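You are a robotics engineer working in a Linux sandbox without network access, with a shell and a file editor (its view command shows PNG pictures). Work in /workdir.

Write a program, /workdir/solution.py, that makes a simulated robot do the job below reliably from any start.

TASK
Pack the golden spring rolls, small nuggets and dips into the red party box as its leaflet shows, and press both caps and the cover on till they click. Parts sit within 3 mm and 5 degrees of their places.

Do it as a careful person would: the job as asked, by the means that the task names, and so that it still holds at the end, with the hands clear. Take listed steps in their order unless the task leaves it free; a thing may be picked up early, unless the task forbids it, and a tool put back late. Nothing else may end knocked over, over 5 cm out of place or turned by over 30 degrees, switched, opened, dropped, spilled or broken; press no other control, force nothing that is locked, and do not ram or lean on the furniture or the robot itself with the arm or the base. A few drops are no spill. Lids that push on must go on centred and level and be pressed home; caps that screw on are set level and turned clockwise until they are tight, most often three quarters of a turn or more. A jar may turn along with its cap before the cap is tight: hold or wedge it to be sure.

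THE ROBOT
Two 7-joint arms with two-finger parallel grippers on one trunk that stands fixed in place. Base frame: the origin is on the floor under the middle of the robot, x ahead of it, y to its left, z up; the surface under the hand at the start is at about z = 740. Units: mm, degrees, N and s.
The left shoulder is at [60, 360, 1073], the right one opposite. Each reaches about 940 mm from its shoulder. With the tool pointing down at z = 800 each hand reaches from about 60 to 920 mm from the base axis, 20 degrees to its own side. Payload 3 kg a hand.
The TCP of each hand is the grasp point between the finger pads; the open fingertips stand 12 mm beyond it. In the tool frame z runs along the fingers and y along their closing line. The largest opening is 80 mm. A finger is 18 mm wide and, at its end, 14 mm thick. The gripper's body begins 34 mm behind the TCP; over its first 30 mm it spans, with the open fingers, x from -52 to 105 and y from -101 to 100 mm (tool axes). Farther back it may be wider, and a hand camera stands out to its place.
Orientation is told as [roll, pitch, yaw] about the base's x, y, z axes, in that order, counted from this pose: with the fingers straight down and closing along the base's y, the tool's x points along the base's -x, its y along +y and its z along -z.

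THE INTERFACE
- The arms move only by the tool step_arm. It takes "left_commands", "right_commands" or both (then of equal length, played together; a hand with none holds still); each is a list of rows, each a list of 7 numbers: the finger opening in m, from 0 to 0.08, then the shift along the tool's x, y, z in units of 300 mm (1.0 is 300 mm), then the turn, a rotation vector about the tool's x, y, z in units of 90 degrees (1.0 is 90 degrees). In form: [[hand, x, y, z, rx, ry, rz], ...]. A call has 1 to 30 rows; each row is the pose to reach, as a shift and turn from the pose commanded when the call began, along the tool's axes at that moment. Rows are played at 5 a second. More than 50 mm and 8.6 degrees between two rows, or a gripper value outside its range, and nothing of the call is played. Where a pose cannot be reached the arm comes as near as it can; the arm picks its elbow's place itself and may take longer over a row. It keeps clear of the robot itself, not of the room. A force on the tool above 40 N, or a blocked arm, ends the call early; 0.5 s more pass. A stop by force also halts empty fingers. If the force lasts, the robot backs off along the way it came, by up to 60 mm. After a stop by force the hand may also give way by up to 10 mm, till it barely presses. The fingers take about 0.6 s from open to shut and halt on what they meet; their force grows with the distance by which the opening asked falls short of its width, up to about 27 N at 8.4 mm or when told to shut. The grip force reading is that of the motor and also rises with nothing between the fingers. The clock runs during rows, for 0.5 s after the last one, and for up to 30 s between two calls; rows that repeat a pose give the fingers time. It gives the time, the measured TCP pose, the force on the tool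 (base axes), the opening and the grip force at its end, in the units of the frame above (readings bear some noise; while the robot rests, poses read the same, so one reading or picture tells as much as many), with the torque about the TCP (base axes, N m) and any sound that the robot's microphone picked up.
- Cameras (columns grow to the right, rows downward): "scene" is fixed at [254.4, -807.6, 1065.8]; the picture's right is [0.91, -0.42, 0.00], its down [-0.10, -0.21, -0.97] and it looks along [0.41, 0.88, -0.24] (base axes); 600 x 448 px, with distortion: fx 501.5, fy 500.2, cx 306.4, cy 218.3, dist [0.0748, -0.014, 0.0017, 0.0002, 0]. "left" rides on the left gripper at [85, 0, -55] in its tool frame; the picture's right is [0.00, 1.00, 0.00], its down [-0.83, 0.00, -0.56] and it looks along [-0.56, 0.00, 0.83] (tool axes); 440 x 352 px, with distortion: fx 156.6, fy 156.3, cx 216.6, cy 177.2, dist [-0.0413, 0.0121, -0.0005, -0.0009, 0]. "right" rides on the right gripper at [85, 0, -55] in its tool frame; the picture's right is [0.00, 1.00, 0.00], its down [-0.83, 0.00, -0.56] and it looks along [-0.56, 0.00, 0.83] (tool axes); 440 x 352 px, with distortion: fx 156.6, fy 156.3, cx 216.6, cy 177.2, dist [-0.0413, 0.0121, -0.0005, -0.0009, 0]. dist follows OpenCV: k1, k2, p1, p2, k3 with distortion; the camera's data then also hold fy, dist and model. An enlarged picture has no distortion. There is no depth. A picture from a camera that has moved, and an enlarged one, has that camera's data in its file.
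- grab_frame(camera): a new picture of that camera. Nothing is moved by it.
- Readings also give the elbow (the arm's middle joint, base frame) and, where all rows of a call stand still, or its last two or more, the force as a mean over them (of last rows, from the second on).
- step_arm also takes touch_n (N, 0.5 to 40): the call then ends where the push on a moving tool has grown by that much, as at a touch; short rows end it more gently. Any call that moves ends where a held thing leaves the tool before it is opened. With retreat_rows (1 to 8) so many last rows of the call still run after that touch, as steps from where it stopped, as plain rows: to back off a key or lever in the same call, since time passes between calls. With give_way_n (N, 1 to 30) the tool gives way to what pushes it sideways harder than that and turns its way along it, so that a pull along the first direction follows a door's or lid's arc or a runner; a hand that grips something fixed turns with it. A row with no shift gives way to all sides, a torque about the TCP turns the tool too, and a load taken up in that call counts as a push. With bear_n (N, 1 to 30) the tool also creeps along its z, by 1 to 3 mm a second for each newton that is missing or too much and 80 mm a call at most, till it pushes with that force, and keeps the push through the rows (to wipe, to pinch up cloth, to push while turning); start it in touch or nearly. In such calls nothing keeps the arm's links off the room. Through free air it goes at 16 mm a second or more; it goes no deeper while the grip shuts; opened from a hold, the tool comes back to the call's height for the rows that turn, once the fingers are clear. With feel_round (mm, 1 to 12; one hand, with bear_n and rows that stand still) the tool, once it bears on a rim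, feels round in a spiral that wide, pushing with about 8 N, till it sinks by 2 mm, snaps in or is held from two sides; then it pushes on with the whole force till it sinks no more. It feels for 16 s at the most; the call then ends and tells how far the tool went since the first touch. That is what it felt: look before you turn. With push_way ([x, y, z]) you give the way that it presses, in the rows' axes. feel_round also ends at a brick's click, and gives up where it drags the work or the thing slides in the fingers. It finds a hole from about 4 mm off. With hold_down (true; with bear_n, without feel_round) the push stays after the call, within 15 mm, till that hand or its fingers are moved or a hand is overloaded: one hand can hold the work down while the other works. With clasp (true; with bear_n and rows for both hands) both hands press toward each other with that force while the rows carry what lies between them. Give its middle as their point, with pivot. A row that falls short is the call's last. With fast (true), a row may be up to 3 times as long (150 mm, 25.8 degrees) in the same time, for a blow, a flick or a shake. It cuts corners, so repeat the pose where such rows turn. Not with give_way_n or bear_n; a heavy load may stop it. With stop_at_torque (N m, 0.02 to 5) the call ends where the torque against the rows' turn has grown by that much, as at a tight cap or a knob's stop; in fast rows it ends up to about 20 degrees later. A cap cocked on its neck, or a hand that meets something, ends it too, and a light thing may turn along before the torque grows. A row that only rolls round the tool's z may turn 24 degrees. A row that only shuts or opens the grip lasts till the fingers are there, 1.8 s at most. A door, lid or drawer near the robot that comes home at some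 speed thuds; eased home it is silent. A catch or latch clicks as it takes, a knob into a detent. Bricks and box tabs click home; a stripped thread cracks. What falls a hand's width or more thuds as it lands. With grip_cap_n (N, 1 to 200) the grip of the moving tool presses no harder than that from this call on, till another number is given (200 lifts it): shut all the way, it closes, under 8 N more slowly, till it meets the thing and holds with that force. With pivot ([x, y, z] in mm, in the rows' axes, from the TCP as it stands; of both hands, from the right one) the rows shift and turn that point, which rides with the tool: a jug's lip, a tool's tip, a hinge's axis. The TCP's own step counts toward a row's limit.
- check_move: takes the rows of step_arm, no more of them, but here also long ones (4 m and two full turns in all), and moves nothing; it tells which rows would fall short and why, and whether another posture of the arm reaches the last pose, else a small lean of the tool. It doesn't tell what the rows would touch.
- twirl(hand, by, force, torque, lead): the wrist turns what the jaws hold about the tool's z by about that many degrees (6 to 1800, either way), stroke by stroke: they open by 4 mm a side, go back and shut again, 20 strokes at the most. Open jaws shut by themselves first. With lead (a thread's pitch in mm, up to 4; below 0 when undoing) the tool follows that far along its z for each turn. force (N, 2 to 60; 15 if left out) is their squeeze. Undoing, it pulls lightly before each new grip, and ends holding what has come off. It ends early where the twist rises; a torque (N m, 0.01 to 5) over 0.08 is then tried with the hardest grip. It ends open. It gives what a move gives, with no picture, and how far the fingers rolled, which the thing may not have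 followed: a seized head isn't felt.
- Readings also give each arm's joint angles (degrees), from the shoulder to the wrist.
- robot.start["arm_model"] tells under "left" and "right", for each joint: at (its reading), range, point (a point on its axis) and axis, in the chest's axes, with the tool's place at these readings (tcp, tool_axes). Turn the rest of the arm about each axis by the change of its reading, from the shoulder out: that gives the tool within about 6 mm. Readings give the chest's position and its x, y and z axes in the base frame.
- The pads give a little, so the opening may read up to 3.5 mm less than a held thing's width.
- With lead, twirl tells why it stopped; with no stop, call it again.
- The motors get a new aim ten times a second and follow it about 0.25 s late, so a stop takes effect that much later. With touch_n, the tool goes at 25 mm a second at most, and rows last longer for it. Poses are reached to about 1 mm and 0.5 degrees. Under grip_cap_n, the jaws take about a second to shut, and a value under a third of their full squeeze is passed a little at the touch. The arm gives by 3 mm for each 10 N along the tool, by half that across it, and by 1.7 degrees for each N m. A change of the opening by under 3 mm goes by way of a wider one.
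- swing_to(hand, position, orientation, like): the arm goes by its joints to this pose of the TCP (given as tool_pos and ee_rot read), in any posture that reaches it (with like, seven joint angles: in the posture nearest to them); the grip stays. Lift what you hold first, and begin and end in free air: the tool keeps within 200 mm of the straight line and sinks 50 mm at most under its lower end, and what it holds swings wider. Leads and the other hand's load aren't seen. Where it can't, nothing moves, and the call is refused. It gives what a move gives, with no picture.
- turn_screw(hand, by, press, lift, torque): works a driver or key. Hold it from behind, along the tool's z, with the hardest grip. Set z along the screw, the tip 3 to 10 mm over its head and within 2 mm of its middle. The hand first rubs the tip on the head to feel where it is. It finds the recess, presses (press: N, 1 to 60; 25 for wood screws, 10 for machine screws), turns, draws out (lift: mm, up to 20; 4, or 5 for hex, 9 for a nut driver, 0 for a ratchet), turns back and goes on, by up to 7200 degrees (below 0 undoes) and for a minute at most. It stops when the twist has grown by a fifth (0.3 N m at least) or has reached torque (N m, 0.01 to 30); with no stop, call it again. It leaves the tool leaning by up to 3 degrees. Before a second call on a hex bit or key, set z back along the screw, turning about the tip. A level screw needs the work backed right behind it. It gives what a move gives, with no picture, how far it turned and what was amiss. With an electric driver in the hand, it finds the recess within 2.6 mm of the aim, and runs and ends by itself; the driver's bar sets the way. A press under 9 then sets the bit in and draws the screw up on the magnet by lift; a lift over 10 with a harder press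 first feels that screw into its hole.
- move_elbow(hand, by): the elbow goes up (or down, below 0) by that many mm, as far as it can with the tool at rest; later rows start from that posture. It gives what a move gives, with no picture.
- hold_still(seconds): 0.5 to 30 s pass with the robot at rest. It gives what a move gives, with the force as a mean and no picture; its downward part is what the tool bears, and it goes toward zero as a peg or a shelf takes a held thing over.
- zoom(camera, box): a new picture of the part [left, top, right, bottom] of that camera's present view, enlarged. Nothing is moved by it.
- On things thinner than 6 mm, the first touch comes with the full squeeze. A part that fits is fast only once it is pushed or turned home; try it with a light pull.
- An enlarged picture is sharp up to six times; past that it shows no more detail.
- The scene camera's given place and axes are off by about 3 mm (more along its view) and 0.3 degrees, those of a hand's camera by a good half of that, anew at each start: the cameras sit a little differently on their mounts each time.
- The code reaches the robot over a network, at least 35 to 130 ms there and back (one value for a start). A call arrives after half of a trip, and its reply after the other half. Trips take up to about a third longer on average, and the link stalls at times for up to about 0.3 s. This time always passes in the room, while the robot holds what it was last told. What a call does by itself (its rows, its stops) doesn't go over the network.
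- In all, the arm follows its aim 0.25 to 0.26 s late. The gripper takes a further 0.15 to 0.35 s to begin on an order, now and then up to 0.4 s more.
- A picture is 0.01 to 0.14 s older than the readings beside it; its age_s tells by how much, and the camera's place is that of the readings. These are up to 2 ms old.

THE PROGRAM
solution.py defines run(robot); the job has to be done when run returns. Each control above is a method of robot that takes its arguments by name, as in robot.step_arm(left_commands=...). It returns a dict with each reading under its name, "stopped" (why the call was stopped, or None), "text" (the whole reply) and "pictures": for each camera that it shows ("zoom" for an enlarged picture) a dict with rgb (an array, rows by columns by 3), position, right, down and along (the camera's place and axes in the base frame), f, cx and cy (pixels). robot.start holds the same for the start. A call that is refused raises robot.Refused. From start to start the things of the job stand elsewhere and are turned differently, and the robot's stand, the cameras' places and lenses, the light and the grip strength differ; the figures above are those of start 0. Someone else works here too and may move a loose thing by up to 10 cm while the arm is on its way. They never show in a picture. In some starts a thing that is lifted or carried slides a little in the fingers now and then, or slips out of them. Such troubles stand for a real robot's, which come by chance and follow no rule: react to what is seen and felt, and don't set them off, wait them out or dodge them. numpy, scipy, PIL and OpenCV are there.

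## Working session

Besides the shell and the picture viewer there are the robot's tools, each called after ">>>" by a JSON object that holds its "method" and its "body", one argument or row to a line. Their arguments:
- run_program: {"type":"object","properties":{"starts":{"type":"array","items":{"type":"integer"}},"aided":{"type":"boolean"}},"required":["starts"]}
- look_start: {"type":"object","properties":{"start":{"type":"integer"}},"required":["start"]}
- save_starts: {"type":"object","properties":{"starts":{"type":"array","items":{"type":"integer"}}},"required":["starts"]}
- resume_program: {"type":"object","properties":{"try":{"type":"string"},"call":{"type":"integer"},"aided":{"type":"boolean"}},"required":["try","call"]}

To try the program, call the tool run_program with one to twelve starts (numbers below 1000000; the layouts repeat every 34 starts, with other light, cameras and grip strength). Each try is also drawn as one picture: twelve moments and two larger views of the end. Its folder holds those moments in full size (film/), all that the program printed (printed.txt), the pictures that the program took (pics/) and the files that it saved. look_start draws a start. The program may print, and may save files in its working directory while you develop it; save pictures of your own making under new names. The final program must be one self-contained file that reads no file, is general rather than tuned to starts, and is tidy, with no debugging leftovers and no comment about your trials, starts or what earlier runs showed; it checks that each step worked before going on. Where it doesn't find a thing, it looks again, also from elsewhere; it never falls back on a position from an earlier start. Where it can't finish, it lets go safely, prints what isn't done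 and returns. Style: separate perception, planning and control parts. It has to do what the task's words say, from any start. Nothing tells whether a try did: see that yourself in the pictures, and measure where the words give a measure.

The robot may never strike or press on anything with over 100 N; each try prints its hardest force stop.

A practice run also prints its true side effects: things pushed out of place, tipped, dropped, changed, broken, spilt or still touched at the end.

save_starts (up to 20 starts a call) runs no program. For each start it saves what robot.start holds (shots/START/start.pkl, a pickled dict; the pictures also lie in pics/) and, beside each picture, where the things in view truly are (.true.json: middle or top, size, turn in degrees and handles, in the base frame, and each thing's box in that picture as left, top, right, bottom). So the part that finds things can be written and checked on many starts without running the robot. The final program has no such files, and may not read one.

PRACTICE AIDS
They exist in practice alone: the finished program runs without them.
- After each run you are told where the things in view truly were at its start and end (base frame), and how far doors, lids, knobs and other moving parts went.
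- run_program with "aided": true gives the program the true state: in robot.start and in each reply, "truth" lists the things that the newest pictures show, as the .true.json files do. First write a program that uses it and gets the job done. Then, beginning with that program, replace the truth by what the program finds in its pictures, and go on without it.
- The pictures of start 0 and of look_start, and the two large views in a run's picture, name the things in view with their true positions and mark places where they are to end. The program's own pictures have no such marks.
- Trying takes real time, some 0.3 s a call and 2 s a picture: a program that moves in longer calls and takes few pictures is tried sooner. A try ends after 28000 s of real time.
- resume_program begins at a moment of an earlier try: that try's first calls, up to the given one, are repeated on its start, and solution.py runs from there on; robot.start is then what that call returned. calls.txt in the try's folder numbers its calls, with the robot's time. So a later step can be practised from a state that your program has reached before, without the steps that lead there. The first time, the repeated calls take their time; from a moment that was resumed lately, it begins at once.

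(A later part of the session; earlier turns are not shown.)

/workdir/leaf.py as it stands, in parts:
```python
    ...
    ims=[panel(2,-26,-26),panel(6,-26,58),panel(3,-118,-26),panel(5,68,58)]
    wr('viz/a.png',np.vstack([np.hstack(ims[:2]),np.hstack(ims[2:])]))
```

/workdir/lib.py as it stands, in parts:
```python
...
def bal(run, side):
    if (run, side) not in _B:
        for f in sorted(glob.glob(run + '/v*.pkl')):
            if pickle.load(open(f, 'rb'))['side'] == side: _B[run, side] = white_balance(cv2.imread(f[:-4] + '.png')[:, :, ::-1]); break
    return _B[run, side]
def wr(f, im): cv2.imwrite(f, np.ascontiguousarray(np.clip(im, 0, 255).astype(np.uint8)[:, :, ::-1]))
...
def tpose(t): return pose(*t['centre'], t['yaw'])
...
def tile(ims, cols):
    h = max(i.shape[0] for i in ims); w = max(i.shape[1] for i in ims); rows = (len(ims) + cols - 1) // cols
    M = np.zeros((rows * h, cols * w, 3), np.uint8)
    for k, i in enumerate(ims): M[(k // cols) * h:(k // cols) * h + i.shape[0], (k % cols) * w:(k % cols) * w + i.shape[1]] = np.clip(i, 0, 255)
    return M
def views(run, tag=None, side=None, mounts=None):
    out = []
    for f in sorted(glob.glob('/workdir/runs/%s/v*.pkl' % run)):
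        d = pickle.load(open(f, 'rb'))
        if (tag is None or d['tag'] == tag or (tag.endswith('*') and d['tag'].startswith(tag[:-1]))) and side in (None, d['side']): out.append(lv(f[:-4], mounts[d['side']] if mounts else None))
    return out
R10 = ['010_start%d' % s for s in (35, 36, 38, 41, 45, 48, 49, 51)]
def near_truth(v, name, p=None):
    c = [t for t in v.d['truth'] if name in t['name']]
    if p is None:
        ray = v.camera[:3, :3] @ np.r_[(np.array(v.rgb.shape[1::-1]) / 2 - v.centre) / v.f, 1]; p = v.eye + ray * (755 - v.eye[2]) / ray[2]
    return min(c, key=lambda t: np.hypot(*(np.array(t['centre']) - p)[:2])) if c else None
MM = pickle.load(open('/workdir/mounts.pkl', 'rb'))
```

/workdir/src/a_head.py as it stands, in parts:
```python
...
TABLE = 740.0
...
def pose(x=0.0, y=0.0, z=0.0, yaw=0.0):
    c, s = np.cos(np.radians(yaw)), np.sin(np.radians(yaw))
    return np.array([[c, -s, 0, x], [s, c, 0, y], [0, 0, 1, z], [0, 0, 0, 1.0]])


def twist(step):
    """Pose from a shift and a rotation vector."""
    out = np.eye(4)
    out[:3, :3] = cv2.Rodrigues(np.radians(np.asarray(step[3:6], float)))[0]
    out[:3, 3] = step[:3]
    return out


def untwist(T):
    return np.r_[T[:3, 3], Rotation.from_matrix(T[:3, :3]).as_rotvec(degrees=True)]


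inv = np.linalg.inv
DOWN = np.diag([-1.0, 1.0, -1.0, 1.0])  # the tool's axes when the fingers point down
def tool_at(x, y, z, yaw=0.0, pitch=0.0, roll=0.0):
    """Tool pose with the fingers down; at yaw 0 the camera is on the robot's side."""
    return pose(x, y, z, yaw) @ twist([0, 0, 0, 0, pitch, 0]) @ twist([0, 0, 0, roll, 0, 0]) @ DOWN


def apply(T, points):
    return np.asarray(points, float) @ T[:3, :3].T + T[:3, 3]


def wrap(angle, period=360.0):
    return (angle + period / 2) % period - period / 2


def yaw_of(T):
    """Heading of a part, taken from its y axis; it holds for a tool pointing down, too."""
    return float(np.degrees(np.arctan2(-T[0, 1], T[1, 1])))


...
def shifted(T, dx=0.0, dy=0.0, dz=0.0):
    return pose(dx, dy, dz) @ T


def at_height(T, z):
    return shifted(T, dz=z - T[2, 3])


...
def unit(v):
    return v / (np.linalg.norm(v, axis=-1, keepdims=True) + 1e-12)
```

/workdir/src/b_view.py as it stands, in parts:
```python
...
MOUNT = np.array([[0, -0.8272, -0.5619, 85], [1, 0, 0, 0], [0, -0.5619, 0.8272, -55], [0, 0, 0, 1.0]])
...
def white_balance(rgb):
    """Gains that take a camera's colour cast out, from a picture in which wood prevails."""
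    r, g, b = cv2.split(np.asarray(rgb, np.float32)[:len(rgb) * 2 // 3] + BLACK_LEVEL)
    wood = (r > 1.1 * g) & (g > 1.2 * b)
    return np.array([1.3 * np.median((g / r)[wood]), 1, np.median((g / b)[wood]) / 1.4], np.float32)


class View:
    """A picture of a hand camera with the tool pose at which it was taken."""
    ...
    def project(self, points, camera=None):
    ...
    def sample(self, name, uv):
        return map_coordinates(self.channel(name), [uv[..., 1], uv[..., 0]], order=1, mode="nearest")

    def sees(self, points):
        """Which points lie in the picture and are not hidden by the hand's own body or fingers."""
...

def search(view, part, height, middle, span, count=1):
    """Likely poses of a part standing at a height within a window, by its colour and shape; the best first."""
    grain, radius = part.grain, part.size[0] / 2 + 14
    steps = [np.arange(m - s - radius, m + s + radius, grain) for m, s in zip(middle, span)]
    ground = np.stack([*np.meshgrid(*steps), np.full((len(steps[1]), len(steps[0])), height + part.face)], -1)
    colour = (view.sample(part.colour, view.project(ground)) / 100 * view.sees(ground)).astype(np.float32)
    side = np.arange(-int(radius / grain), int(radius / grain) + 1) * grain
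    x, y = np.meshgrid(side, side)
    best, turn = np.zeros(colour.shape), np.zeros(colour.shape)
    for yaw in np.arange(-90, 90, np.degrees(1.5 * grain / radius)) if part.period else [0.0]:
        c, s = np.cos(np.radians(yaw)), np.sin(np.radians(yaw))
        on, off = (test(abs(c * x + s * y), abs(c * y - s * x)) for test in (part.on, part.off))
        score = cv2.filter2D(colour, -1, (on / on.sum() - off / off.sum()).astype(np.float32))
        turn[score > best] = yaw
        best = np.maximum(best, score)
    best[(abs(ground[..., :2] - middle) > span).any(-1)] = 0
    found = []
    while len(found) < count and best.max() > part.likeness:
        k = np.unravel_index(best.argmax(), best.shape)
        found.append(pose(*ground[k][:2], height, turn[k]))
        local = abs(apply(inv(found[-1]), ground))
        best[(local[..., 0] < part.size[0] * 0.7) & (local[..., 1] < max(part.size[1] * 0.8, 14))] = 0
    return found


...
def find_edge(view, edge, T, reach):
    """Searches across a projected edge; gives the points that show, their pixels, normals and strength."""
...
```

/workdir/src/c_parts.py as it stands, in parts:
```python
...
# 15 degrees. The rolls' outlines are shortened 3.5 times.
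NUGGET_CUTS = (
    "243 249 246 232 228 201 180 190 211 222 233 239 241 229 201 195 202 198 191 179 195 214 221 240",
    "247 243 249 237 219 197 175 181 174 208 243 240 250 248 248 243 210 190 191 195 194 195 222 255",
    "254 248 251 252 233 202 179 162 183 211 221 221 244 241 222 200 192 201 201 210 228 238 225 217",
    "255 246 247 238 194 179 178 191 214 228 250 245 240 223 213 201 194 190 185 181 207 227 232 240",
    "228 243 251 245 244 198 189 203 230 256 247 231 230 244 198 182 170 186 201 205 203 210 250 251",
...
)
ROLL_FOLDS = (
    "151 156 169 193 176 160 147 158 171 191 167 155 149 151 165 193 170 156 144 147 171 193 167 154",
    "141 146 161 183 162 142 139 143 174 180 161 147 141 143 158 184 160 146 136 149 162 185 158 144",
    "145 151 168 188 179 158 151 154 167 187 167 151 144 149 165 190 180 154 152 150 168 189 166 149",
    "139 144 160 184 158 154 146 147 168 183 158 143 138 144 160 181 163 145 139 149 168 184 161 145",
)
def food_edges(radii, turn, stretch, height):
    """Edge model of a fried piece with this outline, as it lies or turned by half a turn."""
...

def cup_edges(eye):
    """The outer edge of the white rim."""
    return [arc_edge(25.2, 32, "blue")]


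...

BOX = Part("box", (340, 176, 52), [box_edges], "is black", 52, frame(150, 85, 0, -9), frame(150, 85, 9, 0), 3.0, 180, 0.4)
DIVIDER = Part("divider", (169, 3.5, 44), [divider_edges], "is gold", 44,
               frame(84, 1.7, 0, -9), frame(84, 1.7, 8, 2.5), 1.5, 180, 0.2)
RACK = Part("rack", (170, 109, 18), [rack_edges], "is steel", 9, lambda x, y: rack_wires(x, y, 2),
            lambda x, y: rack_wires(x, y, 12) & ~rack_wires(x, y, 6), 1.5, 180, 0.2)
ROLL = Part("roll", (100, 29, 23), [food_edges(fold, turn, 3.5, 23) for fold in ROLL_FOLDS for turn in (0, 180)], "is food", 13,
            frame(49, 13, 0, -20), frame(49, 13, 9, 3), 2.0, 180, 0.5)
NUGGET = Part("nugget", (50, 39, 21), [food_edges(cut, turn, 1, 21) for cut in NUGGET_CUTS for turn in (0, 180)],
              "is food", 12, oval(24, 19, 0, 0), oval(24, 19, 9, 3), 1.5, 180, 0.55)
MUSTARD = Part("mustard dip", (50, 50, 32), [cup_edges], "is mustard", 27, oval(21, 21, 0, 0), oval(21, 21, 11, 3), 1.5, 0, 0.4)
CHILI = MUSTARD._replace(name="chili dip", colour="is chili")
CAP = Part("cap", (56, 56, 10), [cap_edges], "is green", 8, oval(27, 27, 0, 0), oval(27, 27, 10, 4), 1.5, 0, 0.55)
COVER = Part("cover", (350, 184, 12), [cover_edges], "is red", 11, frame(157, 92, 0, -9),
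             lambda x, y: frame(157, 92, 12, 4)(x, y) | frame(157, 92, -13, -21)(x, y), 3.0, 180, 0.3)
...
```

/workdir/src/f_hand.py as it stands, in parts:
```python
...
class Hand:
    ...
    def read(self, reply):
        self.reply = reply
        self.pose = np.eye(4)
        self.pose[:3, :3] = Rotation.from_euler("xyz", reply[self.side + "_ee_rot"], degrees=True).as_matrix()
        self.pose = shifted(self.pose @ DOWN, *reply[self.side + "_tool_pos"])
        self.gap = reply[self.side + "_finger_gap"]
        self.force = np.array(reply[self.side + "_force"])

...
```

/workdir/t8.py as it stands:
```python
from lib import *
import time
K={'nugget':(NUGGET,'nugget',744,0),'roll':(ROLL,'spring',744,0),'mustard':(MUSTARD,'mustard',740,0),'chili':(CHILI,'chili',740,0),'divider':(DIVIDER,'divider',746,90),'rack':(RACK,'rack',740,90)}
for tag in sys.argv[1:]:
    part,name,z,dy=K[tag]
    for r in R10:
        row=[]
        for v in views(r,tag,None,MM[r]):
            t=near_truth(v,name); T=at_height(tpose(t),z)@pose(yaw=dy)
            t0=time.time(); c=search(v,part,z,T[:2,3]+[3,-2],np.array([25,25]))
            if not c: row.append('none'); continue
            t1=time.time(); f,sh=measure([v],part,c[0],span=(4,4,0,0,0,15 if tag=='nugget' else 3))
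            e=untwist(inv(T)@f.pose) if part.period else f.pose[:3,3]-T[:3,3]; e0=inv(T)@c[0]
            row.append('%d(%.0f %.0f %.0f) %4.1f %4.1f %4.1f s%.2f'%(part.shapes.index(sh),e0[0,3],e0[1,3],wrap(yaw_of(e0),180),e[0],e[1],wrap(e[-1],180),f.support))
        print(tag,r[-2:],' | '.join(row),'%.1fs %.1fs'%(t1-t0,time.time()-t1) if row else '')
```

```bash
cd /workdir && cat > t9.py <<'EOF'
from lib import *
from scipy.ndimage import gaussian_filter1d
def learn(tag,name,texts,stretch,height):
    out=[]
    data={k:[] for k in range(len(texts))}
    for r in R10:
        for v in views(r,tag,None,MM[r]):
            ts=[t for t in v.d['truth'] if name in t['name']]; t=near_truth(v,name); data[ts.index(t)].append((v,at_height(tpose(t),744)))
    for k,text in enumerate(texts):
        rad=np.array(text.split(),float)
        for reach in (3,2.5,2,1.5,1.5):
            sh=food_edges(' '.join(map(str,rad)),0,stretch,height); offs=[]
            for v,T in data[k]:
                e=sh(apply(inv(T),v.eye))[0]
                if not v.sees(apply(T,e.points)).all(): continue
                p,px,n,s=find_edge(v,e,T,reach); offs.append(((px-v.project(apply(T,p)))*n).sum(1))
            o=np.median(offs,0)  # inward positive, mm
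            a=np.radians(np.arange(0,360,3)); nrm=unit(e.high*(stretch**.5,1,1))
            gain=-(nrm[:,0]*np.cos(a)*stretch+nrm[:,1]*np.sin(a))
            w=gaussian_filter1d(o*gain,1.7,mode='wrap')/gaussian_filter1d(gain*gain,1.7,mode='wrap')
            rad=rad-10*w[::5]
        print('    "%s",'%' '.join('%d'%round(x) for x in rad), '#',len(offs),np.abs(o).mean().round(2))
learn('roll','spring',ROLL_FOLDS,3.5,23); learn('nugget','nugget',NUGGET_CUTS,1,21)
EOF
python3 t9.py | tee /tmp/learn.txt; python3 - <<'EOF'
import re
L=[l.split(' #')[0] for l in open('/tmp/learn.txt')]
s=open('/workdir/src/c_parts.py').read()
s=re.sub(r'ROLL_FOLDS = \(\n.*?\n\)','ROLL_FOLDS = (\n'+'\n'.join(L[:4])+'\n)',s,flags=re.S)
s=re.sub(r'NUGGET_CUTS = \(\n.*?\n\)','NUGGET_CUTS = (\n'+'\n'.join(L[4:])+'\n)',s,flags=re.S)
open('/workdir/src/c_parts.py','w').write(s)
EOF
python3 t8.py roll nugget | cut -c1-260
```

```text
    "147 152 165 192 179 158 144 157 171 190 163 151 146 148 160 194 170 153 143 145 171 193 162 149", # 8 0.15
    "137 142 157 183 165 140 138 139 177 181 158 144 137 139 154 186 159 144 133 148 161 185 154 140", # 8 0.13
    "141 147 164 190 178 156 150 152 168 187 164 147 141 145 162 191 181 152 151 147 168 190 162 145", # 8 0.13
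    "135 140 156 186 159 153 144 144 170 184 155 139 135 141 157 182 163 143 136 147 167 184 158 141", # 8 0.14
    "239 249 248 229 231 201 175 189 215 222 234 237 246 231 197 191 205 197 191 171 195 216 215 245", # 7 0.4
    "243 243 251 236 223 200 170 188 172 210 254 244 252 246 247 247 208 184 191 195 191 188 218 262", # 5 0.41
    "263 245 251 254 242 200 181 157 182 216 222 215 248 241 224 197 190 202 199 207 228 241 226 209", # 6 0.41
    "260 246 247 243 205 179 176 190 216 225 255 241 240 220 210 203 195 186 185 176 212 227 230 238", # 5 0.36
    "237 245 252 243 253 191 187 202 229 257 248 229 226 256 197 180 165 187 205 208 201 205 256 252", # 6 0.38
    "266 263 242 196 162 176 181 216 215 215 214 254 236 243 242 238 221 204 179 175 179 216 212 218", # 6 0.38
roll 35 0(2 1 -1)  0.5  0.1 -0.2 s0.97 | 2(-0 1 -1) -0.3  0.2 -0.2 s0.99 | 4(-0 -1 0) -0.2  0.2 -0.2 s1.00 | 6(-0 1 -0) -0.0  0.2 -0.2 s0.97 0.2s 0.3s
roll 36 0(-0 -1 -1) -0.5 -0.6  0.1 s0.97 | 2(0 1 -1) -0.3  0.1  0.2 s0.97 | 4(-0 -1 0) -0.1 -0.2  0.3 s1.00 | 6(2 1 0)  0.1 -0.1  0.3 s0.97 0.2s 0.3s
roll 38 0(2 1 1)  0.5 -0.1 -0.2 s0.99 | 2(-0 1 -2) -0.2  0.1 -0.1 s0.97 | 4(0 1 2) -0.3  0.1 -0.1 s1.00 | 6(-2 1 -1) -0.4  0.0 -0.0 s0.97 0.2s 0.3s
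roll 41 0(-0 -1 -0) -0.4 -0.3 -0.7 s0.97 | 2(-0 -1 -1)  0.0 -0.3 -0.5 s0.97 | 4(-0 -1 1)  0.0 -0.2 -0.6 s1.00 | 6(0 1 0)  0.0  0.1 -0.5 s0.96 0.2s 0.3s
roll 45 0(0 1 -1)  0.3  0.4 -0.2 s0.97 | 2(0 -1 1)  0.5 -0.3 -0.1 s0.97 | 4(0 1 0) -0.1  0.5  0.1 s1.00 | 6(0 -1 -0) -0.2 -0.6  0.0 s0.97 0.2s 0.3s
roll 48 0(0 1 1) -0.2  0.3  0.3 s0.96 | 2(-0 1 1)  0.8  0.3  0.2 s0.97 | 4(-0 1 -0)  0.8  0.3  0.2 s1.00 | 6(-0 1 -1)  0.4  0.1  0.3 s0.97 0.2s 0.3s
roll 49 0(-0 -1 -1) -0.1 -0.2 -0.3 s0.97 | 2(0 -1 -1)  0.0 -0.1 -0.2 s0.97 | 4(-0 -1 0)  0.7 -0.4 -0.0 s1.00 | 6(2 -1 -0)  0.2 -0.2 -0.0 s0.97 0.2s 0.3s
roll 51 0(0 1 1)  0.2  0.1  0.1 s0.97 | 2(0 -1 1)  0.0 -0.1  0.2 s0.97 | 4(-0 -1 2)  0.2 -0.1  0.3 s1.00 | 6(-0 1 -1)  0.4 -0.0  0.2 s0.96 0.2s 0.3s
nugget 35 0(1 1 -1)  0.0  0.4  0.4 s0.83 | 2(-1 -0 7)  0.1  0.5 -0.3 s0.87 | 4(2 -0 3) -0.3  0.2 -0.7 s0.88 | 8(1 1 -5) -0.1  0.5 -0.6 s0.81 | 10(0 0 10) -0.1  0.1 -0.4 s0.83 0.1s 0.7s
nugget 36 0(1 1 1) -0.5  0.1  1.0 s0.83 | 2(-1 -0 9)  0.0 -0.7  0.0 s0.86 | 4(2 -0 -5) -0.1 -0.1 -0.1 s0.84 | 10(-1 0 12) -0.5 -0.3 -0.0 s0.82 0.1s 0.7s
nugget 38 0(1 1 -2)  0.5  0.2  0.4 s0.84 | 2(-1 -0 6) -0.1 -0.0 -0.3 s0.84 | 4(0 -0 2) -0.6 -0.2 -1.1 s0.84 | 6(0 2 -11)  0.2  0.8 -0.4 s0.85 | 8(1 1 -6) -0.5  0.4 -0.6 s0.81 | 10(-1 1 9) -0.4  0.5 -0.2 s0.84 0.1s 0.5s
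nugget 41 0(1 1 4)  0.1  0.0  0.1 s0.85 | 2(0 0 9)  0.4  0.1 -0.5 s0.85 | 4(2 -0 -2)  0.1  0.2 -1.2 s0.88 0.1s 0.5s
nugget 45 0(-1 2 -4) -0.7 -0.2  0.4 s0.82 | 2(-1 -0 14) -0.0 -0.0 -0.0 s0.83 | 4(2 -0 -0) -0.1  0.1 -0.8 s0.86 | 6(-1 -0 -0) -1.2 -0.4 -0.0 s0.85 | 8(1 1 -8) -0.5 -0.6 -0.5 s0.83 | 10(0 0 7)  0.2 -0.2 -0.2 s0.82 0.1s 0.6s
nugget 48 0(0 -0 1)  0.4 -0.4  1.0 s0.83 | 2(0 0 9)  0.7 -0.1 -0.1 s0.83 | 4(0 -0 5) -0.5  0.2 -0.2 s0.87 | 6(0 0 -5) -0.0 -0.2  0.2 s0.83 | 8(1 1 -13)  0.5 -0.2 -0.3 s0.80 | 10(0 0 12)  0.6  0.3  0.2 s0.83 0.1s 0.7s
nugget 49 0(0 -0 -4)  0.1 -1.1  0.5 s0.83 | 2(-1 -0 11)  0.0 -0.9 -0.3 s0.88 | 4(2 -2 -0) -0.2 -1.0 -0.3 s0.89 | 6(0 0 -0) -0.2 -0.5  0.3 s0.86 | 8(2 1 -8)  0.7 -0.9 -0.6 s0.82 | 10(-1 -0 7)  0.1 -0.3 -0.3 s0.84 0.1s 0.6s
nugget 51 0(0 -0 -2)  0.4 -0.4  0.9 s0.82 | 2(-1 -0 13)  0.2 -0.4 -0.0 s0.83 | 4(2 -0 2)  0.4 -0.4 -0.4 s0.86 | 6(0 2 -8)  0.0  0.5  0.2 s0.88 | 8(1 1 -13)  0.1  0.2 -0.3 s0.81 | 10(0 0 9)  0.4  0.3 -0.2 s0.85 0.1s 0.7s
```

```bash
cd /workdir && python3 - <<'EOF'
s=open('src/b_view.py').read()
s=s.replace('''        found.append(pose(*ground[k][:2], height, turn[k]))
        local = abs(apply(inv(found[-1]), ground))''','''        found.append(Sighting(best[k], pose(*ground[k][:2], height, turn[k])))
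        local = abs(apply(inv(found[-1].pose), ground))''')
s=s.replace('''def search(view''','''Sighting = namedtuple("Sighting", "score pose")


def search(view''')
open('src/b_view.py','w').write(s)
EOF
sed -i 's/measure(\[v\],part,c\[0\]/measure([v],part,c[0].pose/; s/inv(T)@c\[0\]/inv(T)@c[0].pose/' t8.py
cat > t10.py <<'EOF'
from lib import *
import time
P=[(BOX,740),(DIVIDER,746),(RACK,740),(ROLL,744),(NUGGET,744),(MUSTARD,740),(CHILI,740),(CAP,740),(COVER,740)]
r=sys.argv[1]; ims=[]
for v in views(r,'survey',None,MM[r]):
    ray=v.camera[:3,:3]@np.r_[(np.array(v.rgb.shape[1::-1])/2-v.centre)/v.f,1]; p=v.eye+ray*(755-v.eye[2])/ray[2]
    if v.f[0]>400: continue
    im=v.raw.copy(); t0=time.time()
    for part,z in P:
        for s in search(v,part,z,np.array([min(p[0],700),p[1]]),np.array([240,240]),6):
            uv=v.project(s.pose[:3,3]+[0,0,part.face]).astype(int); cv2.circle(im,tuple(uv.tolist()),2,(0,255,255),-1); cv2.putText(im,'%s%d'%(part.name[:3],s.score*100),tuple(uv.tolist()),0,.35,(0,0,255),1)
    ims.append(im); print(time.time()-t0)
wr('viz/a.png',tile(ims,3))
EOF
python3 t10.py 010_start36
```

```text
8.511121034622192
8.69051456451416
8.316672086715698
8.483437061309814
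8.247667074203491
9.018739938735962
10.121147394180298
9.451712846755981
8.76807713508606
```

View /workdir/viz/a.png

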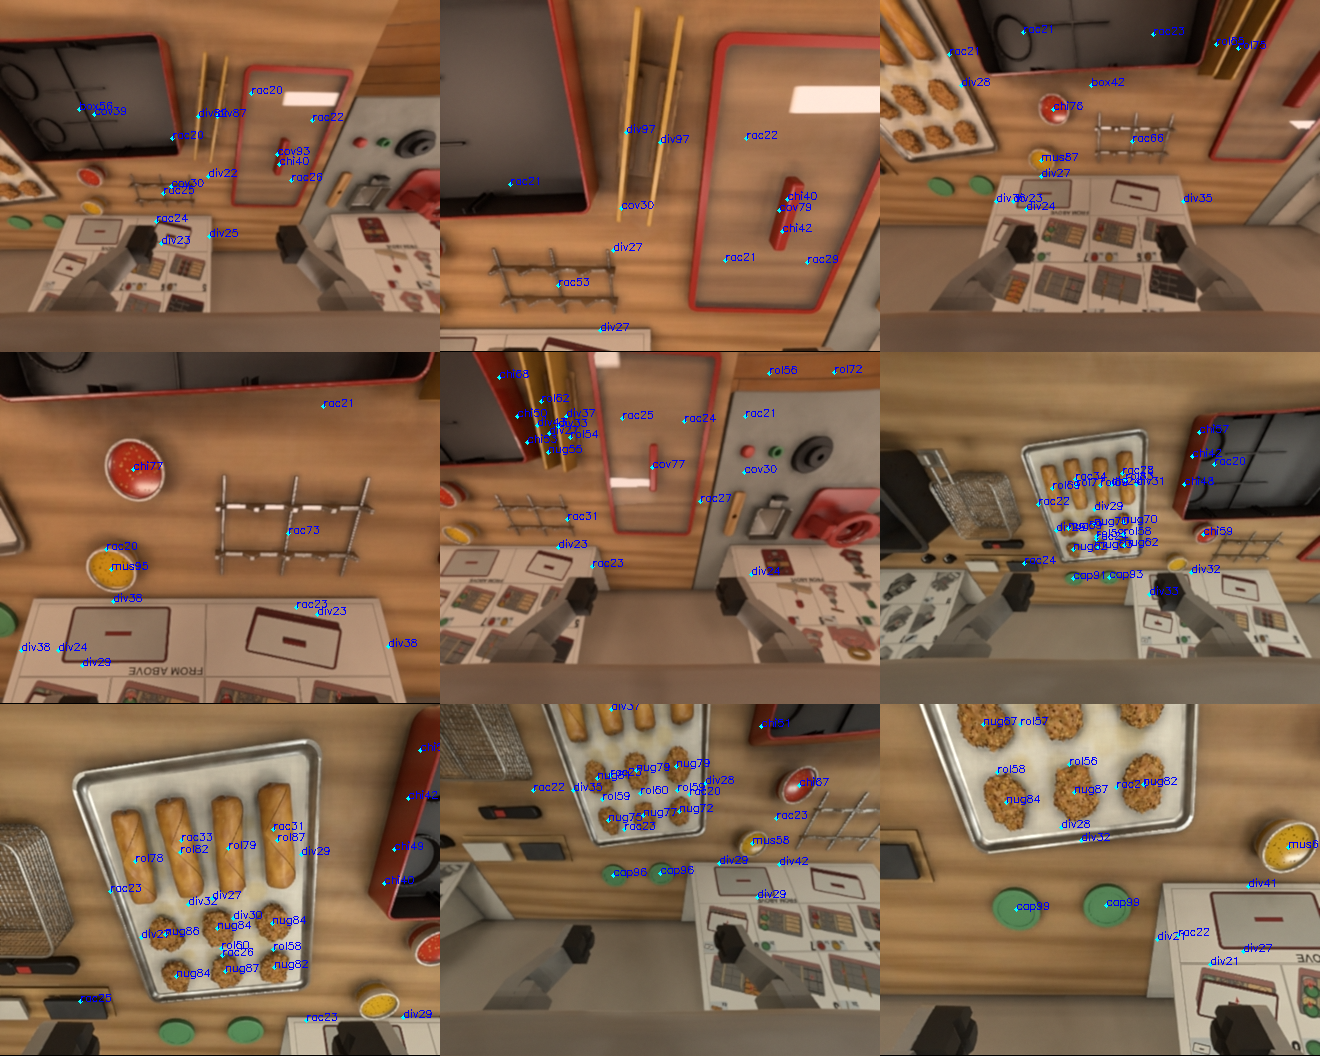

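```bash
cd /workdir && grep -E "TRUTH|down|open|grip|!" runs/008_start0/log.txt | cut -c1-130 | sed -n 1,100p | grep -v "lifted" | head -90
```

```text
[21 41]   grip 3.4 [ 0.1  0.  -0.2]
[24 43]   TRUTH divider rel [ -0.3   0.8 -20.1 -90.2] tilt 0 [4.0, 169.0, 44.0] [546.0, 311.0, 840.0]
[26 46]   TRUTH divider rel [ -0.6   0.1 -19.3 -90.1] tilt 0 [4.0, 169.0, 44.0] [568.0, 18.0, 841.0]
[33 56]    ! step_arm ["stopped in row 20 (left hand): the force on the tool changed by as much as was asked; the commanded pose n
[33 56]   down [-0.9 -0.3 -1.6  0.6 -0.2  0.2] [ 0.5 -0.2  0. ]
[38 60]   TRUTH divider rel [-2.   0.5  1.  -0.1] tilt 0 [4.0, 169.0, 44.0] [570.0, 18.0, 766.0]
[45 70]   grip 3.5 [ 0.3 -0.1  0.3]
[48 73]   TRUTH divider rel [  0.6  -0.2 -18.9 -90. ] tilt 0 [4.0, 169.0, 44.0] [552.0, 340.0, 841.0]
[50 75]   TRUTH divider rel [  1.1  -0.1 -18.6 -89.8] tilt 0 [4.0, 169.0, 44.0] [554.0, 131.0, 842.0]
[54 82]    ! step_arm ["stopped in row 20 (left hand): the force on the tool changed by as much as was asked; the commanded pose n
[54 82]   down [-0.4 -0.7 -0.8  0.   0.1 -0.2] [0.1 0.2 0.4]
[59 87]   TRUTH divider rel [ 0.2  0.4  1.  -0.1] tilt 0 [4.0, 169.0, 44.0] [554.0, 131.0, 766.0]
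[66 97]   grip 55.9 [ 0.2 -0.3  0.4]
[69 100]   TRUTH rack rel [ -0.    0.2  -8.8 -90.2] tilt 0 [109.0, 156.0, 18.0] [751.0, 272.0, 852.0]
[71 103]   TRUTH rack rel [ -0.4  -0.4  -9.4 -89.9] tilt 0 [109.0, 156.0, 18.0] [545.0, 190.0, 851.0]
[78 112]    ! step_arm ["stopped in row 16 (left hand): the force on the tool changed by as much as was asked; the commanded pose 
[78 112]   down [-1.   0.3 -0.9 -0.  -0.2 -0.1] [-0.4 -0.3  0. ]
[83 116]   TRUTH rack rel [-0.1  0.4  1.  -0. ] tilt 0 [109.0, 156.0, 18.0] [545.0, 193.0, 753.0]
[90 127]   grip 27.5 [-0.1 -0.5  0.7]
[93 129]   TRUTH spring rel [ 0.7  0.2 -9.   0. ] tilt 0 [99.0, 29.0, 23.0] [504.0, -164.0, 852.0]
[95 133]   TRUTH spring rel [ 0.7  0.3 -8.8 -0.4] tilt 0 [99.0, 29.0, 23.0] [599.0, 200.0, 851.0]
[101 139]   down [-0.2 -0.3 -0.3 -0.2  0.1 -0.3] [-0.4  0.  -0.4  0.2  0.1  0.2] [-0.1 -0.3 -0.5]
[102 140]   open 31.9 [-1.   0.  -0.8]
[106 143]   TRUTH spring rel [ 0.1 -0.9  0.5 -0. ] tilt 0 [99.0, 29.0, 23.0] [601.0, 200.0, 763.0]
[113 153]   grip 27.7 [ 0.  -0.6  3.2]
[116 156]   TRUTH spring rel [-1.2  0.1 -8.5 -0.1] tilt 4 [99.0, 29.0, 23.0] [516.0, -213.0, 851.0]
[118 159]   TRUTH spring rel [-0.9 -0.1 -8.2  0.7] tilt 3 [99.0, 29.0, 23.0] [564.0, 197.0, 852.0]
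[121 163]   down [ 0.1 -0.1 -0.1  0.1 -0.  -0.2] [ 0.1 -0.1 -0.1  0.1 -0.  -0.2] [-0.2 -0.1 -0.4]
[122 164]   open 31.9 [ 1.2 -0.4 -0.4]
[126 167]   TRUTH spring rel [-1.5 -0.5  0.5  0.2] tilt 0 [99.0, 29.0, 23.0] [564.0, 196.0, 763.0]
[134 180]   grip 25.1 [ 0.7 -0.1  0.6]
[137 183]   TRUTH spring rel [ 1.8 -0.3 -7.9 -0.2] tilt 70 [99.0, 29.0, 23.0] [520.0, -262.0, 853.0]
[139 186]   TRUTH spring rel [ 2.5  0.3 -8.   0.2] tilt 70 [99.0, 29.0, 23.0] [491.0, 182.0, 853.0]
[146 194]   down [-0.4 -0.7 -0.5  0.1 -0.1  0.2] [-0.6 -0.4  0.2 -0.1  0.2 -0.3] [-0.7  0.1  0. ]
[147 195]   open 32.1 [ 0.3  0.3 -0.3]
[151 198]   TRUTH spring rel [ 2.7 -4.2  2.5  0.1] tilt 44 [99.0, 29.0, 23.0] [485.0, 181.0, 765.0]
[158 209]   grip 27.8 [-0.3 -0.4  0.9]
[161 212]   TRUTH spring rel [-0.3  0.3 -9.  -0.2] tilt 0 [99.0, 29.0, 23.0] [532.0, -308.0, 851.0]
[163 215]   TRUTH spring rel [-0.2  0.6 -8.1 -0.2] tilt 0 [99.0, 29.0, 23.0] [527.0, 190.0, 851.0]
[166 218]   down [-0.2 -0.1  0.1 -0.1  0.  -0.2] [-0.2 -0.1  0.1 -0.1  0.  -0.2] [ 0.   0.  -0.3]
[167 220]   open 31.7 [-0.3 -0.2 -0.4]
[171 223]   TRUTH spring rel [-0.3  0.2  0.5  0.2] tilt 0 [99.0, 29.0, 23.0] [526.0, 190.0, 763.0]
[178 235]   grip 37.8 [ 0.2  1.7 -0.2]
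[181 237]   TRUTH nugget rel [ 3.2 -0.1 -8.5 -0.2] tilt 0 [49.0, 38.0, 21.0] [605.0, -156.0, 852.0]
[183 240]   TRUTH nugget rel [ 3.7  0.3 -8.8 -1. ] tilt 0 [49.0, 38.0, 21.0] [616.0, 111.0, 852.0]
[186 243]   down [ 0.1  0.2 -0.8 -0.   0.1  0.1] [ 0.1  0.2 -0.8 -0.   0.1  0.1] [-1.2 -0.9  0.5]
[187 244]   open 45.5 [-0.3 -0.2  0.9]
[191 247]   TRUTH nugget rel [ 4.5  0.3  8.5 -1.9] tilt 31 [49.0, 38.0, 21.0] [618.0, 113.0, 762.0]
[198 257]   grip 37.3 [0.3 0.  0. ]
[201 260]   TRUTH nugget rel [ 1.8  0.3 -8.5 -0. ] tilt 0 [49.0, 38.0, 21.0] [615.0, -219.0, 851.0]
[203 262]   TRUTH nugget rel [ 1.4  0.4 -9.3 -0.1] tilt 0 [49.0, 38.0, 21.0] [623.0, 57.0, 850.0]
[206 265]   down [-0.1 -0.2 -0.1  0.1 -0.1 -0.1] [-0.1 -0.2 -0.1  0.1 -0.1 -0.1] [ 0.7  0.3 -0.7]
[207 267]   open 46.2 [0.  0.6 0. ]
[211 270]   TRUTH nugget rel [ 1.5 -0.6  0.5  0.3] tilt 0 [49.0, 38.0, 21.0] [623.0, 55.0, 754.0]
[218 281]   grip 37.3 [-0.8 -0.1  0.5]
[221 283]   TRUTH nugget rel [  0.3  -0.1 -10.1  -0.1] tilt 0 [49.0, 38.0, 21.0] [625.0, -283.0, 849.0]
[223 286]   TRUTH nugget rel [-0.1  0.4 -9.5 -0.2] tilt 0 [49.0, 38.0, 21.0] [558.0, 103.0, 850.0]
[226 289]   down [-0.2 -0.3  0.3 -0.2  0.  -0.3] [-0.2 -0.3  0.3 -0.2  0.  -0.3] [-0.9  0.4 -0.3]
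[227 291]   open 46.4 [ 0.8  0.9 -0.4]
[231 294]   TRUTH nugget rel [ 0.1 -0.5  0.5  0.1] tilt 0 [49.0, 38.0, 21.0] [557.0, 103.0, 754.0]
[238 304]   grip 37.6 [-0.4  0.1 -0.3]
[241 306]   TRUTH nugget rel [ 2.7 -0.4 -9.4 -1.1] tilt 0 [49.0, 38.0, 21.0] [671.0, -145.0, 852.0]
[243 309]   TRUTH nugget rel [ 2.9 -0.4 -9.4 -1.4] tilt 0 [49.0, 38.0, 21.0] [568.0, 47.0, 851.0]
[247 313]   down [-0.6 -0.2  0.1 -0.  -0.1 -0.4] [-0.1  0.2  0.2  0.  -0.1  0.1] [-0.2  0.1  0.7]
[248 314]   open 46.7 [0.3 0.4 0.3]
[252 317]   TRUTH nugget rel [ 2.2  0.6  0.5 -0.9] tilt 0 [49.0, 38.0, 21.0] [567.0, 48.0, 754.0]
[259 328]   grip 37.7 [-0.2 -0.8 -0.2]
[262 330]   TRUTH nugget rel [ 4.4  0.2 -9.7 -0.7] tilt 0 [49.0, 38.0, 21.0] [681.0, -207.0, 850.0]
[264 333]   TRUTH nugget rel [ 4.2 -0.3 -9.6 -0.1] tilt 0 [49.0, 38.0, 21.0] [505.0, 95.0, 850.0]
[271 340]   down [-0.2 -0.7  0.1  0.   0.1 -0.1] [ 0.2  0.1  0.2 -0.1 -0.6 -0.1] [-0.8 -0.8 -0.3]
[272 342]   open 46.3 [-0.5  0.   0.4]
[276 345]   TRUTH nugget rel [ 2.   0.8  0.5 -3. ] tilt 0 [49.0, 38.0, 21.0] [503.0, 96.0, 754.0]
[283 356]   grip 37.8 [ 0.7 -0.3  0.3]
[286 358]   TRUTH nugget rel [ 2.9 -0.2 -9.7 -0.7] tilt 0 [49.0, 38.0, 21.0] [692.0, -272.0, 850.0]
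[288 361]   TRUTH nugget rel [ 2.3  0.2 -9.8 -0.8] tilt 0 [49.0, 38.0, 21.0] [509.0, 39.0, 850.0]
[295 368]   down [ 1.  -0.1  0.   0.  -0.4  0.2] [-0.   0.7  0.3  0.1  0.3  0.2] [ 0.3  0.9 -0.6]
[296 370]   open 46.5 [-0.5  0.3 -0.6]
[300 373]   TRUTH nugget rel [ 1.7 -1.1  0.5 -1. ] tilt 0 [49.0, 38.0, 21.0] [511.0, 40.0, 754.0]
[307 382]   grip 49.6 [0.3 0.9 1.1]
[310 385]   TRUTH mustard rel [  -0.6    0.1  -18.8 -125.3] tilt 0 [51.0, 51.0, 32.0] [738.0, -34.0, 841.0]
[312 388]   TRUTH mustard rel [   0.1    0.4  -18.7 -125. ] tilt 1 [51.0, 51.0, 32.0] [616.0, -8.0, 841.0]
[316 392]   down [-0.8 -0.2  1.  -0.3  0.  -0.3] [ 0.3 -0.1  0.3  0.1  0.3  0.2] [-0.8 -0.3 -0.1]
[317 394]   open 52.5 [ 0.7  0.  -0.3]
[321 396]   TRUTH mustard rel [ 1.2 -0.4  1.  54.1] tilt 0 [51.0, 51.0, 32.0] [616.0, -11.0, 760.0]
[322 400]    ! step_arm ['right hand out of reach, approached as far as the arm can: row 13 (row 13: the arm is stretched; short b
[325 402]    ! step_arm ['right hand out of reach, approached as far as the arm can: row 1 (row 1: the arm is stretched; short by 
[326 403]    ! step_arm ['right hand out of reach, approached as far as the arm can: row 3 (row 3: the arm is stretched; short by 
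[328 411]   grip 0.5 [ 0.   0.4 -0.6]
[329 412]    ! step_arm ['right hand out of reach, approached as far as the arm can: row 2 (row 2: the arm is stretched; short by 
[330 412]    ! step_arm ['right hand out of reach, approached as far as the arm can: row 1 (row 1: the arm is stretched; short by 
```

```bash
cd /workdir && python3 - <<'EOF'
s=open('src/b_view.py').read()
a=s.index('def search(view'); b=s.index('    side = np.arange(-int(radius')
s=s[:a]+'''def colour_map(views, colour, ground):
    """How much of a colour lies at each ground point, each taken from the nearest view that shows it."""
    value, nearest = np.zeros(ground.shape[:2], np.float32), np.full(ground.shape[:2], np.inf)
    for view in views:
        distance = np.where(view.sees(ground), np.linalg.norm(ground - view.eye, axis=-1), np.inf)
        better = distance < nearest
        value[better], nearest[better] = view.sample(colour, view.project(ground[better])) / 100, distance[better]
    return value


def search(views, part, height, middle, span, count=1):
    """Likely poses of a part standing at a height within a window, by its colour and shape; the best first."""
    grain, radius = part.grain, part.size[0] / 2 + 14
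    steps = [np.arange(m - s - radius, m + s + radius, grain) for m, s in zip(middle, span)]
    ground = np.stack([*np.meshgrid(*steps), np.full((len(steps[1]), len(steps[0])), height + part.face)], -1)
    colour = colour_map(views, part.colour, ground)
'''+s[b:]
open('src/b_view.py','w').write(s)
EOF
sed -i 's/c=search(v,/c=search([v],/' t8.py
cat > src/e_plan.py <<'EOF'


# =====================================================================================
# Planning
# =====================================================================================

SHOULDER = {"left": np.array([60, 360, 1073.0]), "right": np.array([60, -360, 1073.0])}
PARKED = {"left": tool_at(430, 450, 1000), "right": tool_at(430, -450, 1000)}
CLEAR = 850.0  # at this height of the TCP, whatever is held passes over the box
WORKTOP = (np.array([660.0, 100.0]), np.array([270.0, 520.0]))  # middle and half size of the area that is searched

# height: of the TCP over the part's underside. opening: on the way in. force: the squeeze. width: the gap when held.
# drop: how far over its seat the part is let go, where the fingers have no room beside it. let_go: the opening then.
Grip = namedtuple("Grip", "height opening force width drop let_go")
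GRIPS = {
    DIVIDER: Grip(41, 14, 20, 3.5, 0, 14),
    RACK: Grip(18, 66, 15, 55.9, 0, 59.5),
    ROLL: Grip(20, 34, 8, 27.7, 15.5, 31.5),
    NUGGET: Grip(19.5, 50, 8, 37.6, 37, 46),
    MUSTARD: Grip(36, 62, 8, 49.7, 7, 53.2),
    CHILI: Grip(36, 62, 8, 49.7, 7, 53.2),
    CAP: Grip(15, 68, 10, 56, 0, 59.4),
    COVER: Grip(29, 30, 25, 13, 0, 30),
}

# The leaflet's steps, in the box's frame: x runs toward the end with the cup rings, z counts from the table.
# A round part's turn only sets the way that the fingers come in.
Place = namedtuple("Place", "part pose")
LEAFLET = (
    [Place(DIVIDER, pose(x, 0, 4, 90)) for x in (84, -32)]
    + [Place(RACK, pose(-92, 0, 4, 90))]
    + [Place(ROLL, pose(-92, y, 11.5)) for y in (57, -57, 19, -19)]
    + [Place(NUGGET, pose(x, y, 4, 90)) for y in (56.7, 0, -56.7) for x in (-2, 54)]
    + [Place(MUSTARD, pose(118, 42.5, 4, 147)), Place(CHILI, pose(118, -42.5, 4, 213))]
    + [Place(CAP, pose(118, 42.5, 28, 147)), Place(CAP, pose(118, -42.5, 28, 213))]
    + [Place(COVER, pose(0, 0, 42))]
)


def bearing(side, point):
    """Heading from a shoulder to a point."""
    return float(np.degrees(np.arctan2(point[1] - SHOULDER[side][1], point[0] - SHOULDER[side][0])))


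def winding(side, tool):
    """How far the last joint is turned at a tool pose; it can go from -119 to 209."""
    return wrap(yaw_of(tool) - bearing(side, tool[:3, 3]) - 45) + 45


def slack(side, tool):
    """How far the arm is from full stretch at a tool pose; below 0 where it cannot take the pose."""
    if not -112 < winding(side, tool) < 202:
        return -999.0
    axis = tool[:3, 2]
    flange = tool[:3, 3] - 207 * axis - SHOULDER[side]
    along = flange @ axis
    return 712 - float(np.hypot(along, np.linalg.norm(flange - along * axis) - 88))


def route(side, start, goal):
    """Waypoints of a straight way, on which the hand turns the way round that its last joint allows."""
    def state(tool):
        lean = untwist(inv(pose(*tool[:3, 3], yaw_of(tool))) @ tool @ DOWN)[3:]
        return np.r_[tool[:3, 3], bearing(side, tool[:3, 3]) + winding(side, tool), lean]

    a, b = state(start), state(goal)
    count = int(max(np.linalg.norm((b - a)[:3]) / 39, np.linalg.norm((b - a)[3:]) / 7.5)) + 1
    return [pose(*s[:4]) @ twist([0, 0, 0, *s[4:]]) @ DOWN for s in np.linspace(a, b, count + 1)[1:]]


def sight(point, heading, distance, slant, pitch):
    """Tool pose that puts the camera at a distance from a point, `slant` degrees behind its vertical."""
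    eye = apply(pose(*point, heading), distance * np.array([-np.sin(np.radians(slant)), 0, np.cos(np.radians(slant))]))
    tool = tool_at(0, 0, 0, heading, pitch)
    return shifted(tool, *(eye - apply(tool, MOUNT[:3, 3])))


def plan_look(point, distance, favourite, heading=0.0):
    """The hand and the tool pose for as steep a view of a point as can be had."""
    for slant, pitch in ((0, 20), (8, 10), (18, 0), (28, 0), (38, -10), (48, -15)):
        tool = sight(point, heading, distance / np.cos(np.radians(slant)), slant, pitch)
        for side in sorted(SHOULDER, key=lambda side: side != favourite):
            if slack(side, tool) > 12 and tool[0, 3] < 800:
                return side, tool
    return None


def overhang(tool):
    """How far the hand's body stands out toward the back of the table, where the leaflet leans."""
    corners = apply(tool, [(-52, -45, -34), (-52, 45, -34), (0, -101, -34), (0, 101, -34), (105, 0, -34)])
    return (corners[:, 0] - 0.58 * (corners[:, 2] - TABLE)).max()


Transfer = namedtuple("Transfer", "side source grasp goal")


def plan_transfer(part, source, goal, leans=(0,), loose=False):
    """The hand and the grasp, in the part's frame, that take a part from one pose to another most easily.

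    A round part may be grasped from any side; if `loose`, it may also end turned any way.
    """
    height = GRIPS[part].height
    for lean in leans:
        options = []
        for side in SHOULDER:
            turns = [(0, flip) for flip in (0, 180)]
            if not part.period:
                turns = [(yaw - flip - yaw_of(source), flip) for yaw in range(-180, 180, 15) for flip in (0, 180)]
            for turn, flip in turns:
                start, grasp = source @ pose(yaw=turn), tool_at(0, 0, height + lean / 15, flip, lean)
                end = pose(*goal[:3, 3], yaw_of(start)) if loose else goal
                tools = [start @ grasp, end @ grasp]
                room = min(slack(side, shifted(tool, dz=dz)) for tool in tools for dz in (0, 60))
                turning = abs(winding(side, tools[0]) - winding(side, tools[1])) + abs(winding(side, tools[0]))
                merit = min(room, 40) - 0.05 * turning - 2 * max(overhang(tools[0]) - 800, 0)
                if room > 2:
                    options.append((merit, Transfer(side, start, grasp, end)))
        if options:
            return max(options, key=lambda option: option[0])[1]
    return None
EOF
cat > src/f_hand.py <<'EOF'


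# =====================================================================================
# Control: one arm
# =====================================================================================


class Hand:
    """One arm with its gripper and camera."""

    def __init__(self, robot, side):
        self.robot, self.side = robot, side
        self.read(robot.start)
        self.aim = self.pose  # the commanded pose, from which a call's rows count
        self.opening = min(self.gap, 80.0)
        self.clicks = 0
        self.mount = MOUNT
        self.lens = robot.grab_frame(camera=side)["pictures"][side]
        self.balance = white_balance(self.lens["rgb"])

    def read(self, reply):
        self.pose = np.eye(4)
        self.pose[:3, :3] = Rotation.from_euler("xyz", reply[self.side + "_ee_rot"], degrees=True).as_matrix()
        self.pose = shifted(self.pose @ DOWN, *reply[self.side + "_tool_pos"])
        self.gap = reply[self.side + "_finger_gap"]
        self.force = np.array(reply[self.side + "_force"])

    def row(self, goal):
        step = untwist(inv(self.aim) @ goal)
        return [self.opening / 1000, *(step[:3] / 300).tolist(), *(step[3:] / 90).tolist()]

    def play(self, path, **options):
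        """Plays up to 30 poses; tells whether the arm went through to the last one."""
        reply = self.robot.step_arm(**{self.side + "_commands": [self.row(p) for p in path]}, **options)
        self.read(reply)
        self.clicks += "click" in reply["text"]
        through = not reply["stopped"] and "out of reach" not in reply["text"]
        self.aim = path[-1] if through and "bear_n" not in options else self.pose
        return through

    def move(self, *goals, step=40.0, opening=None, rest=1, **options):
        """Goes through the goals in straight lines, at most `step` mm a row."""
        if opening is not None:
            self.opening = float(np.clip(opening, 0, 80))
        path, here = [], self.aim
        for goal in goals:
            change = untwist(inv(here) @ goal)
            count = int(max(np.linalg.norm(change[:3]) / step, np.linalg.norm(change[3:]) / 8.0)) + 1
            path += [here @ twist(change * k / count) for k in range(1, count + 1)]
            here = goal
        path += [here] * rest
        while path:
            turns = [np.linalg.norm(untwist(inv(self.aim) @ p)[3:]) for p in path[:30]]
            size = next((k for k, turn in enumerate(turns) if turn > 165), len(turns))
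            if not self.play(path[:size], **options):
                return False
            path = path[size:]
        return True

    def travel(self, goal, **options):
        """Goes to a pose by way of a height at which nothing stands."""
        start, end = (at_height(tool, max(tool[2, 3], CLEAR)) for tool in (self.aim, goal))
        return self.move(start, *route(self.side, start, end), goal, rest=2, **options)

    def settle(self, goal, within=0.45):
        """Takes out what is left of the arm's error at a goal in free air."""
        for _ in range(4):
            error = untwist(inv(self.pose) @ goal)
            if np.linalg.norm(error[:2]) < within and abs(error[2]) < 2 * within and np.linalg.norm(error[3:]) < 0.4:
                break
            self.aim = goal @ twist(-0.8 * error)
            self.move(goal)

    def fingers(self, opening, **options):
        self.move(opening=opening, rest=4, **options)

    def look(self, at=None, zoom=1.0):
        """A picture, enlarged about a point if one is given."""
        if at is None:
            picture = self.robot.grab_frame(camera=self.side)["pictures"][self.side]
        else:
            whole = View(self.lens, self.pose, self.mount, self.gap, self.balance)
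            size = np.array(whole.rgb.shape[1::-1])
            middle = np.clip(whole.project(at), size / zoom / 2, size - size / zoom / 2)
            box = np.round(np.r_[middle - size / zoom / 2, middle + size / zoom / 2]).astype(int).tolist()
            picture = self.robot.zoom(camera=self.side, box=box)["pictures"]["zoom"]
        return View(picture, self.pose, self.mount, self.gap, self.balance)

    def look_over(self, point, radius):
        """A picture that takes in a circle about a point."""
        zoom = np.linalg.norm(apply(self.pose, self.mount[:3, 3]) - point) / radius * 1.12
        return self.look(point, min(zoom, 5.0)) if zoom > 1.15 else self.look()
EOF
python3 - <<'EOF'
import cv2,glob,numpy as np,sys
sys.path.insert(0,'/workdir')
from lib import *
# white balance from the start pictures versus calibration pictures
for r in R10:
    fs=sorted(glob.glob('/workdir/runs/%s/pics/*'%r))[:8]
    out=[]
    for side in ('left','right'):
        f=[x for x in fs if side in x and x.endswith('png')][0]
        out+=[white_balance(cv2.imread(f)[:,:,::-1]),bal('/workdir/runs/'+r,side)]
    print(r,*out)
EOF
```

```text
Traceback (most recent call last):
  File "<stdin>", line 3, in <module>
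  File "/workdir/lib.py", line 2, in <module>
    for f in sorted(glob.glob('/workdir/src/[a-e]_*.py')): exec(compile(open(f).read(), f, 'exec'))
                                                           ~~~~^^^^^^^^^^^^^^^^^^^^^^^^^^^^^^^^^^^^
  File "/workdir/src/e_plan.py", line 15, in <module>
    GRIPS = {
            ^
TypeError: unhashable type: 'list'
```

```bash
cd /workdir && python3 - <<'EOF'
import re
s=open('src/c_parts.py').read()
s=s.replace('[box_edges]','(box_edges,)').replace('[divider_edges]','(divider_edges,)').replace('[rack_edges]','(rack_edges,)').replace('[cup_edges]','(cup_edges,)').replace('[cap_edges]','(cap_edges,)').replace('[cover_edges]','(cover_edges,)')
s=s.replace("[food_edges(fold, turn, 3.5, 23) for fold in ROLL_FOLDS for turn in (0, 180)]","food_shapes(ROLL_FOLDS, 3.5, 23)")
s=s.replace("[food_edges(cut, turn, 1, 21) for cut in NUGGET_CUTS for turn in (0, 180)]","food_shapes(NUGGET_CUTS, 1, 21)")
s=s.replace('''def cup_edges''','''def food_shapes(outlines, stretch, height):
    return tuple(food_edges(radii, turn, stretch, height) for radii in outlines for turn in (0, 180))


def cup_edges''')
open('src/c_parts.py','w').write(s)
EOF
python3 - <<'EOF'
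import cv2,glob,numpy as np,sys
sys.path.insert(0,'/workdir')
from lib import *
for r in R10:
    fs=sorted(glob.glob('/workdir/runs/%s/pics/*'%r))[:12]
    out=[]
    for side in ('left','right'):
        f=[x for x in fs if side in x and x.endswith('png')][0]
        out+=[white_balance(cv2.imread(f)[:,:,::-1]),bal('/workdir/runs/'+r,side)]
    print(r,*out)
EOF
```

```text
010_start35 [0.99 1.   1.02] [0.99 1.   1.03] [0.98 1.   1.02] [0.98 1.   1.03]
010_start36 [0.91 1.   1.05] [0.91 1.   1.08] [1.03 1.   1.02] [1.03 1.   1.03]
010_start38 [1.   1.   0.96] [1.   1.   0.98] [1.   1.   0.99] [1.   1.   0.99]
010_start41 [1.   1.   1.01] [1.   1.   1.02] [1.02 1.   1.01] [1.01 1.   1.02]
010_start45 [1.09 1.   1.  ] [1.09 1.   1.  ] [0.99 1.   1.05] [0.98 1.   1.07]
010_start48 [0.94 1.   1.02] [0.94 1.   1.03] [0.99 1.   1.  ] [0.99 1.   1.  ]
010_start49 [1. 1. 1.] [0.99 1.   1.03] [1.01 1.   1.  ] [1.01 1.   1.  ]
010_start51 [0.97 1.   1.02] [0.97 1.   1.02] [0.96 1.   1.08] [0.96 1.   1.08]
```

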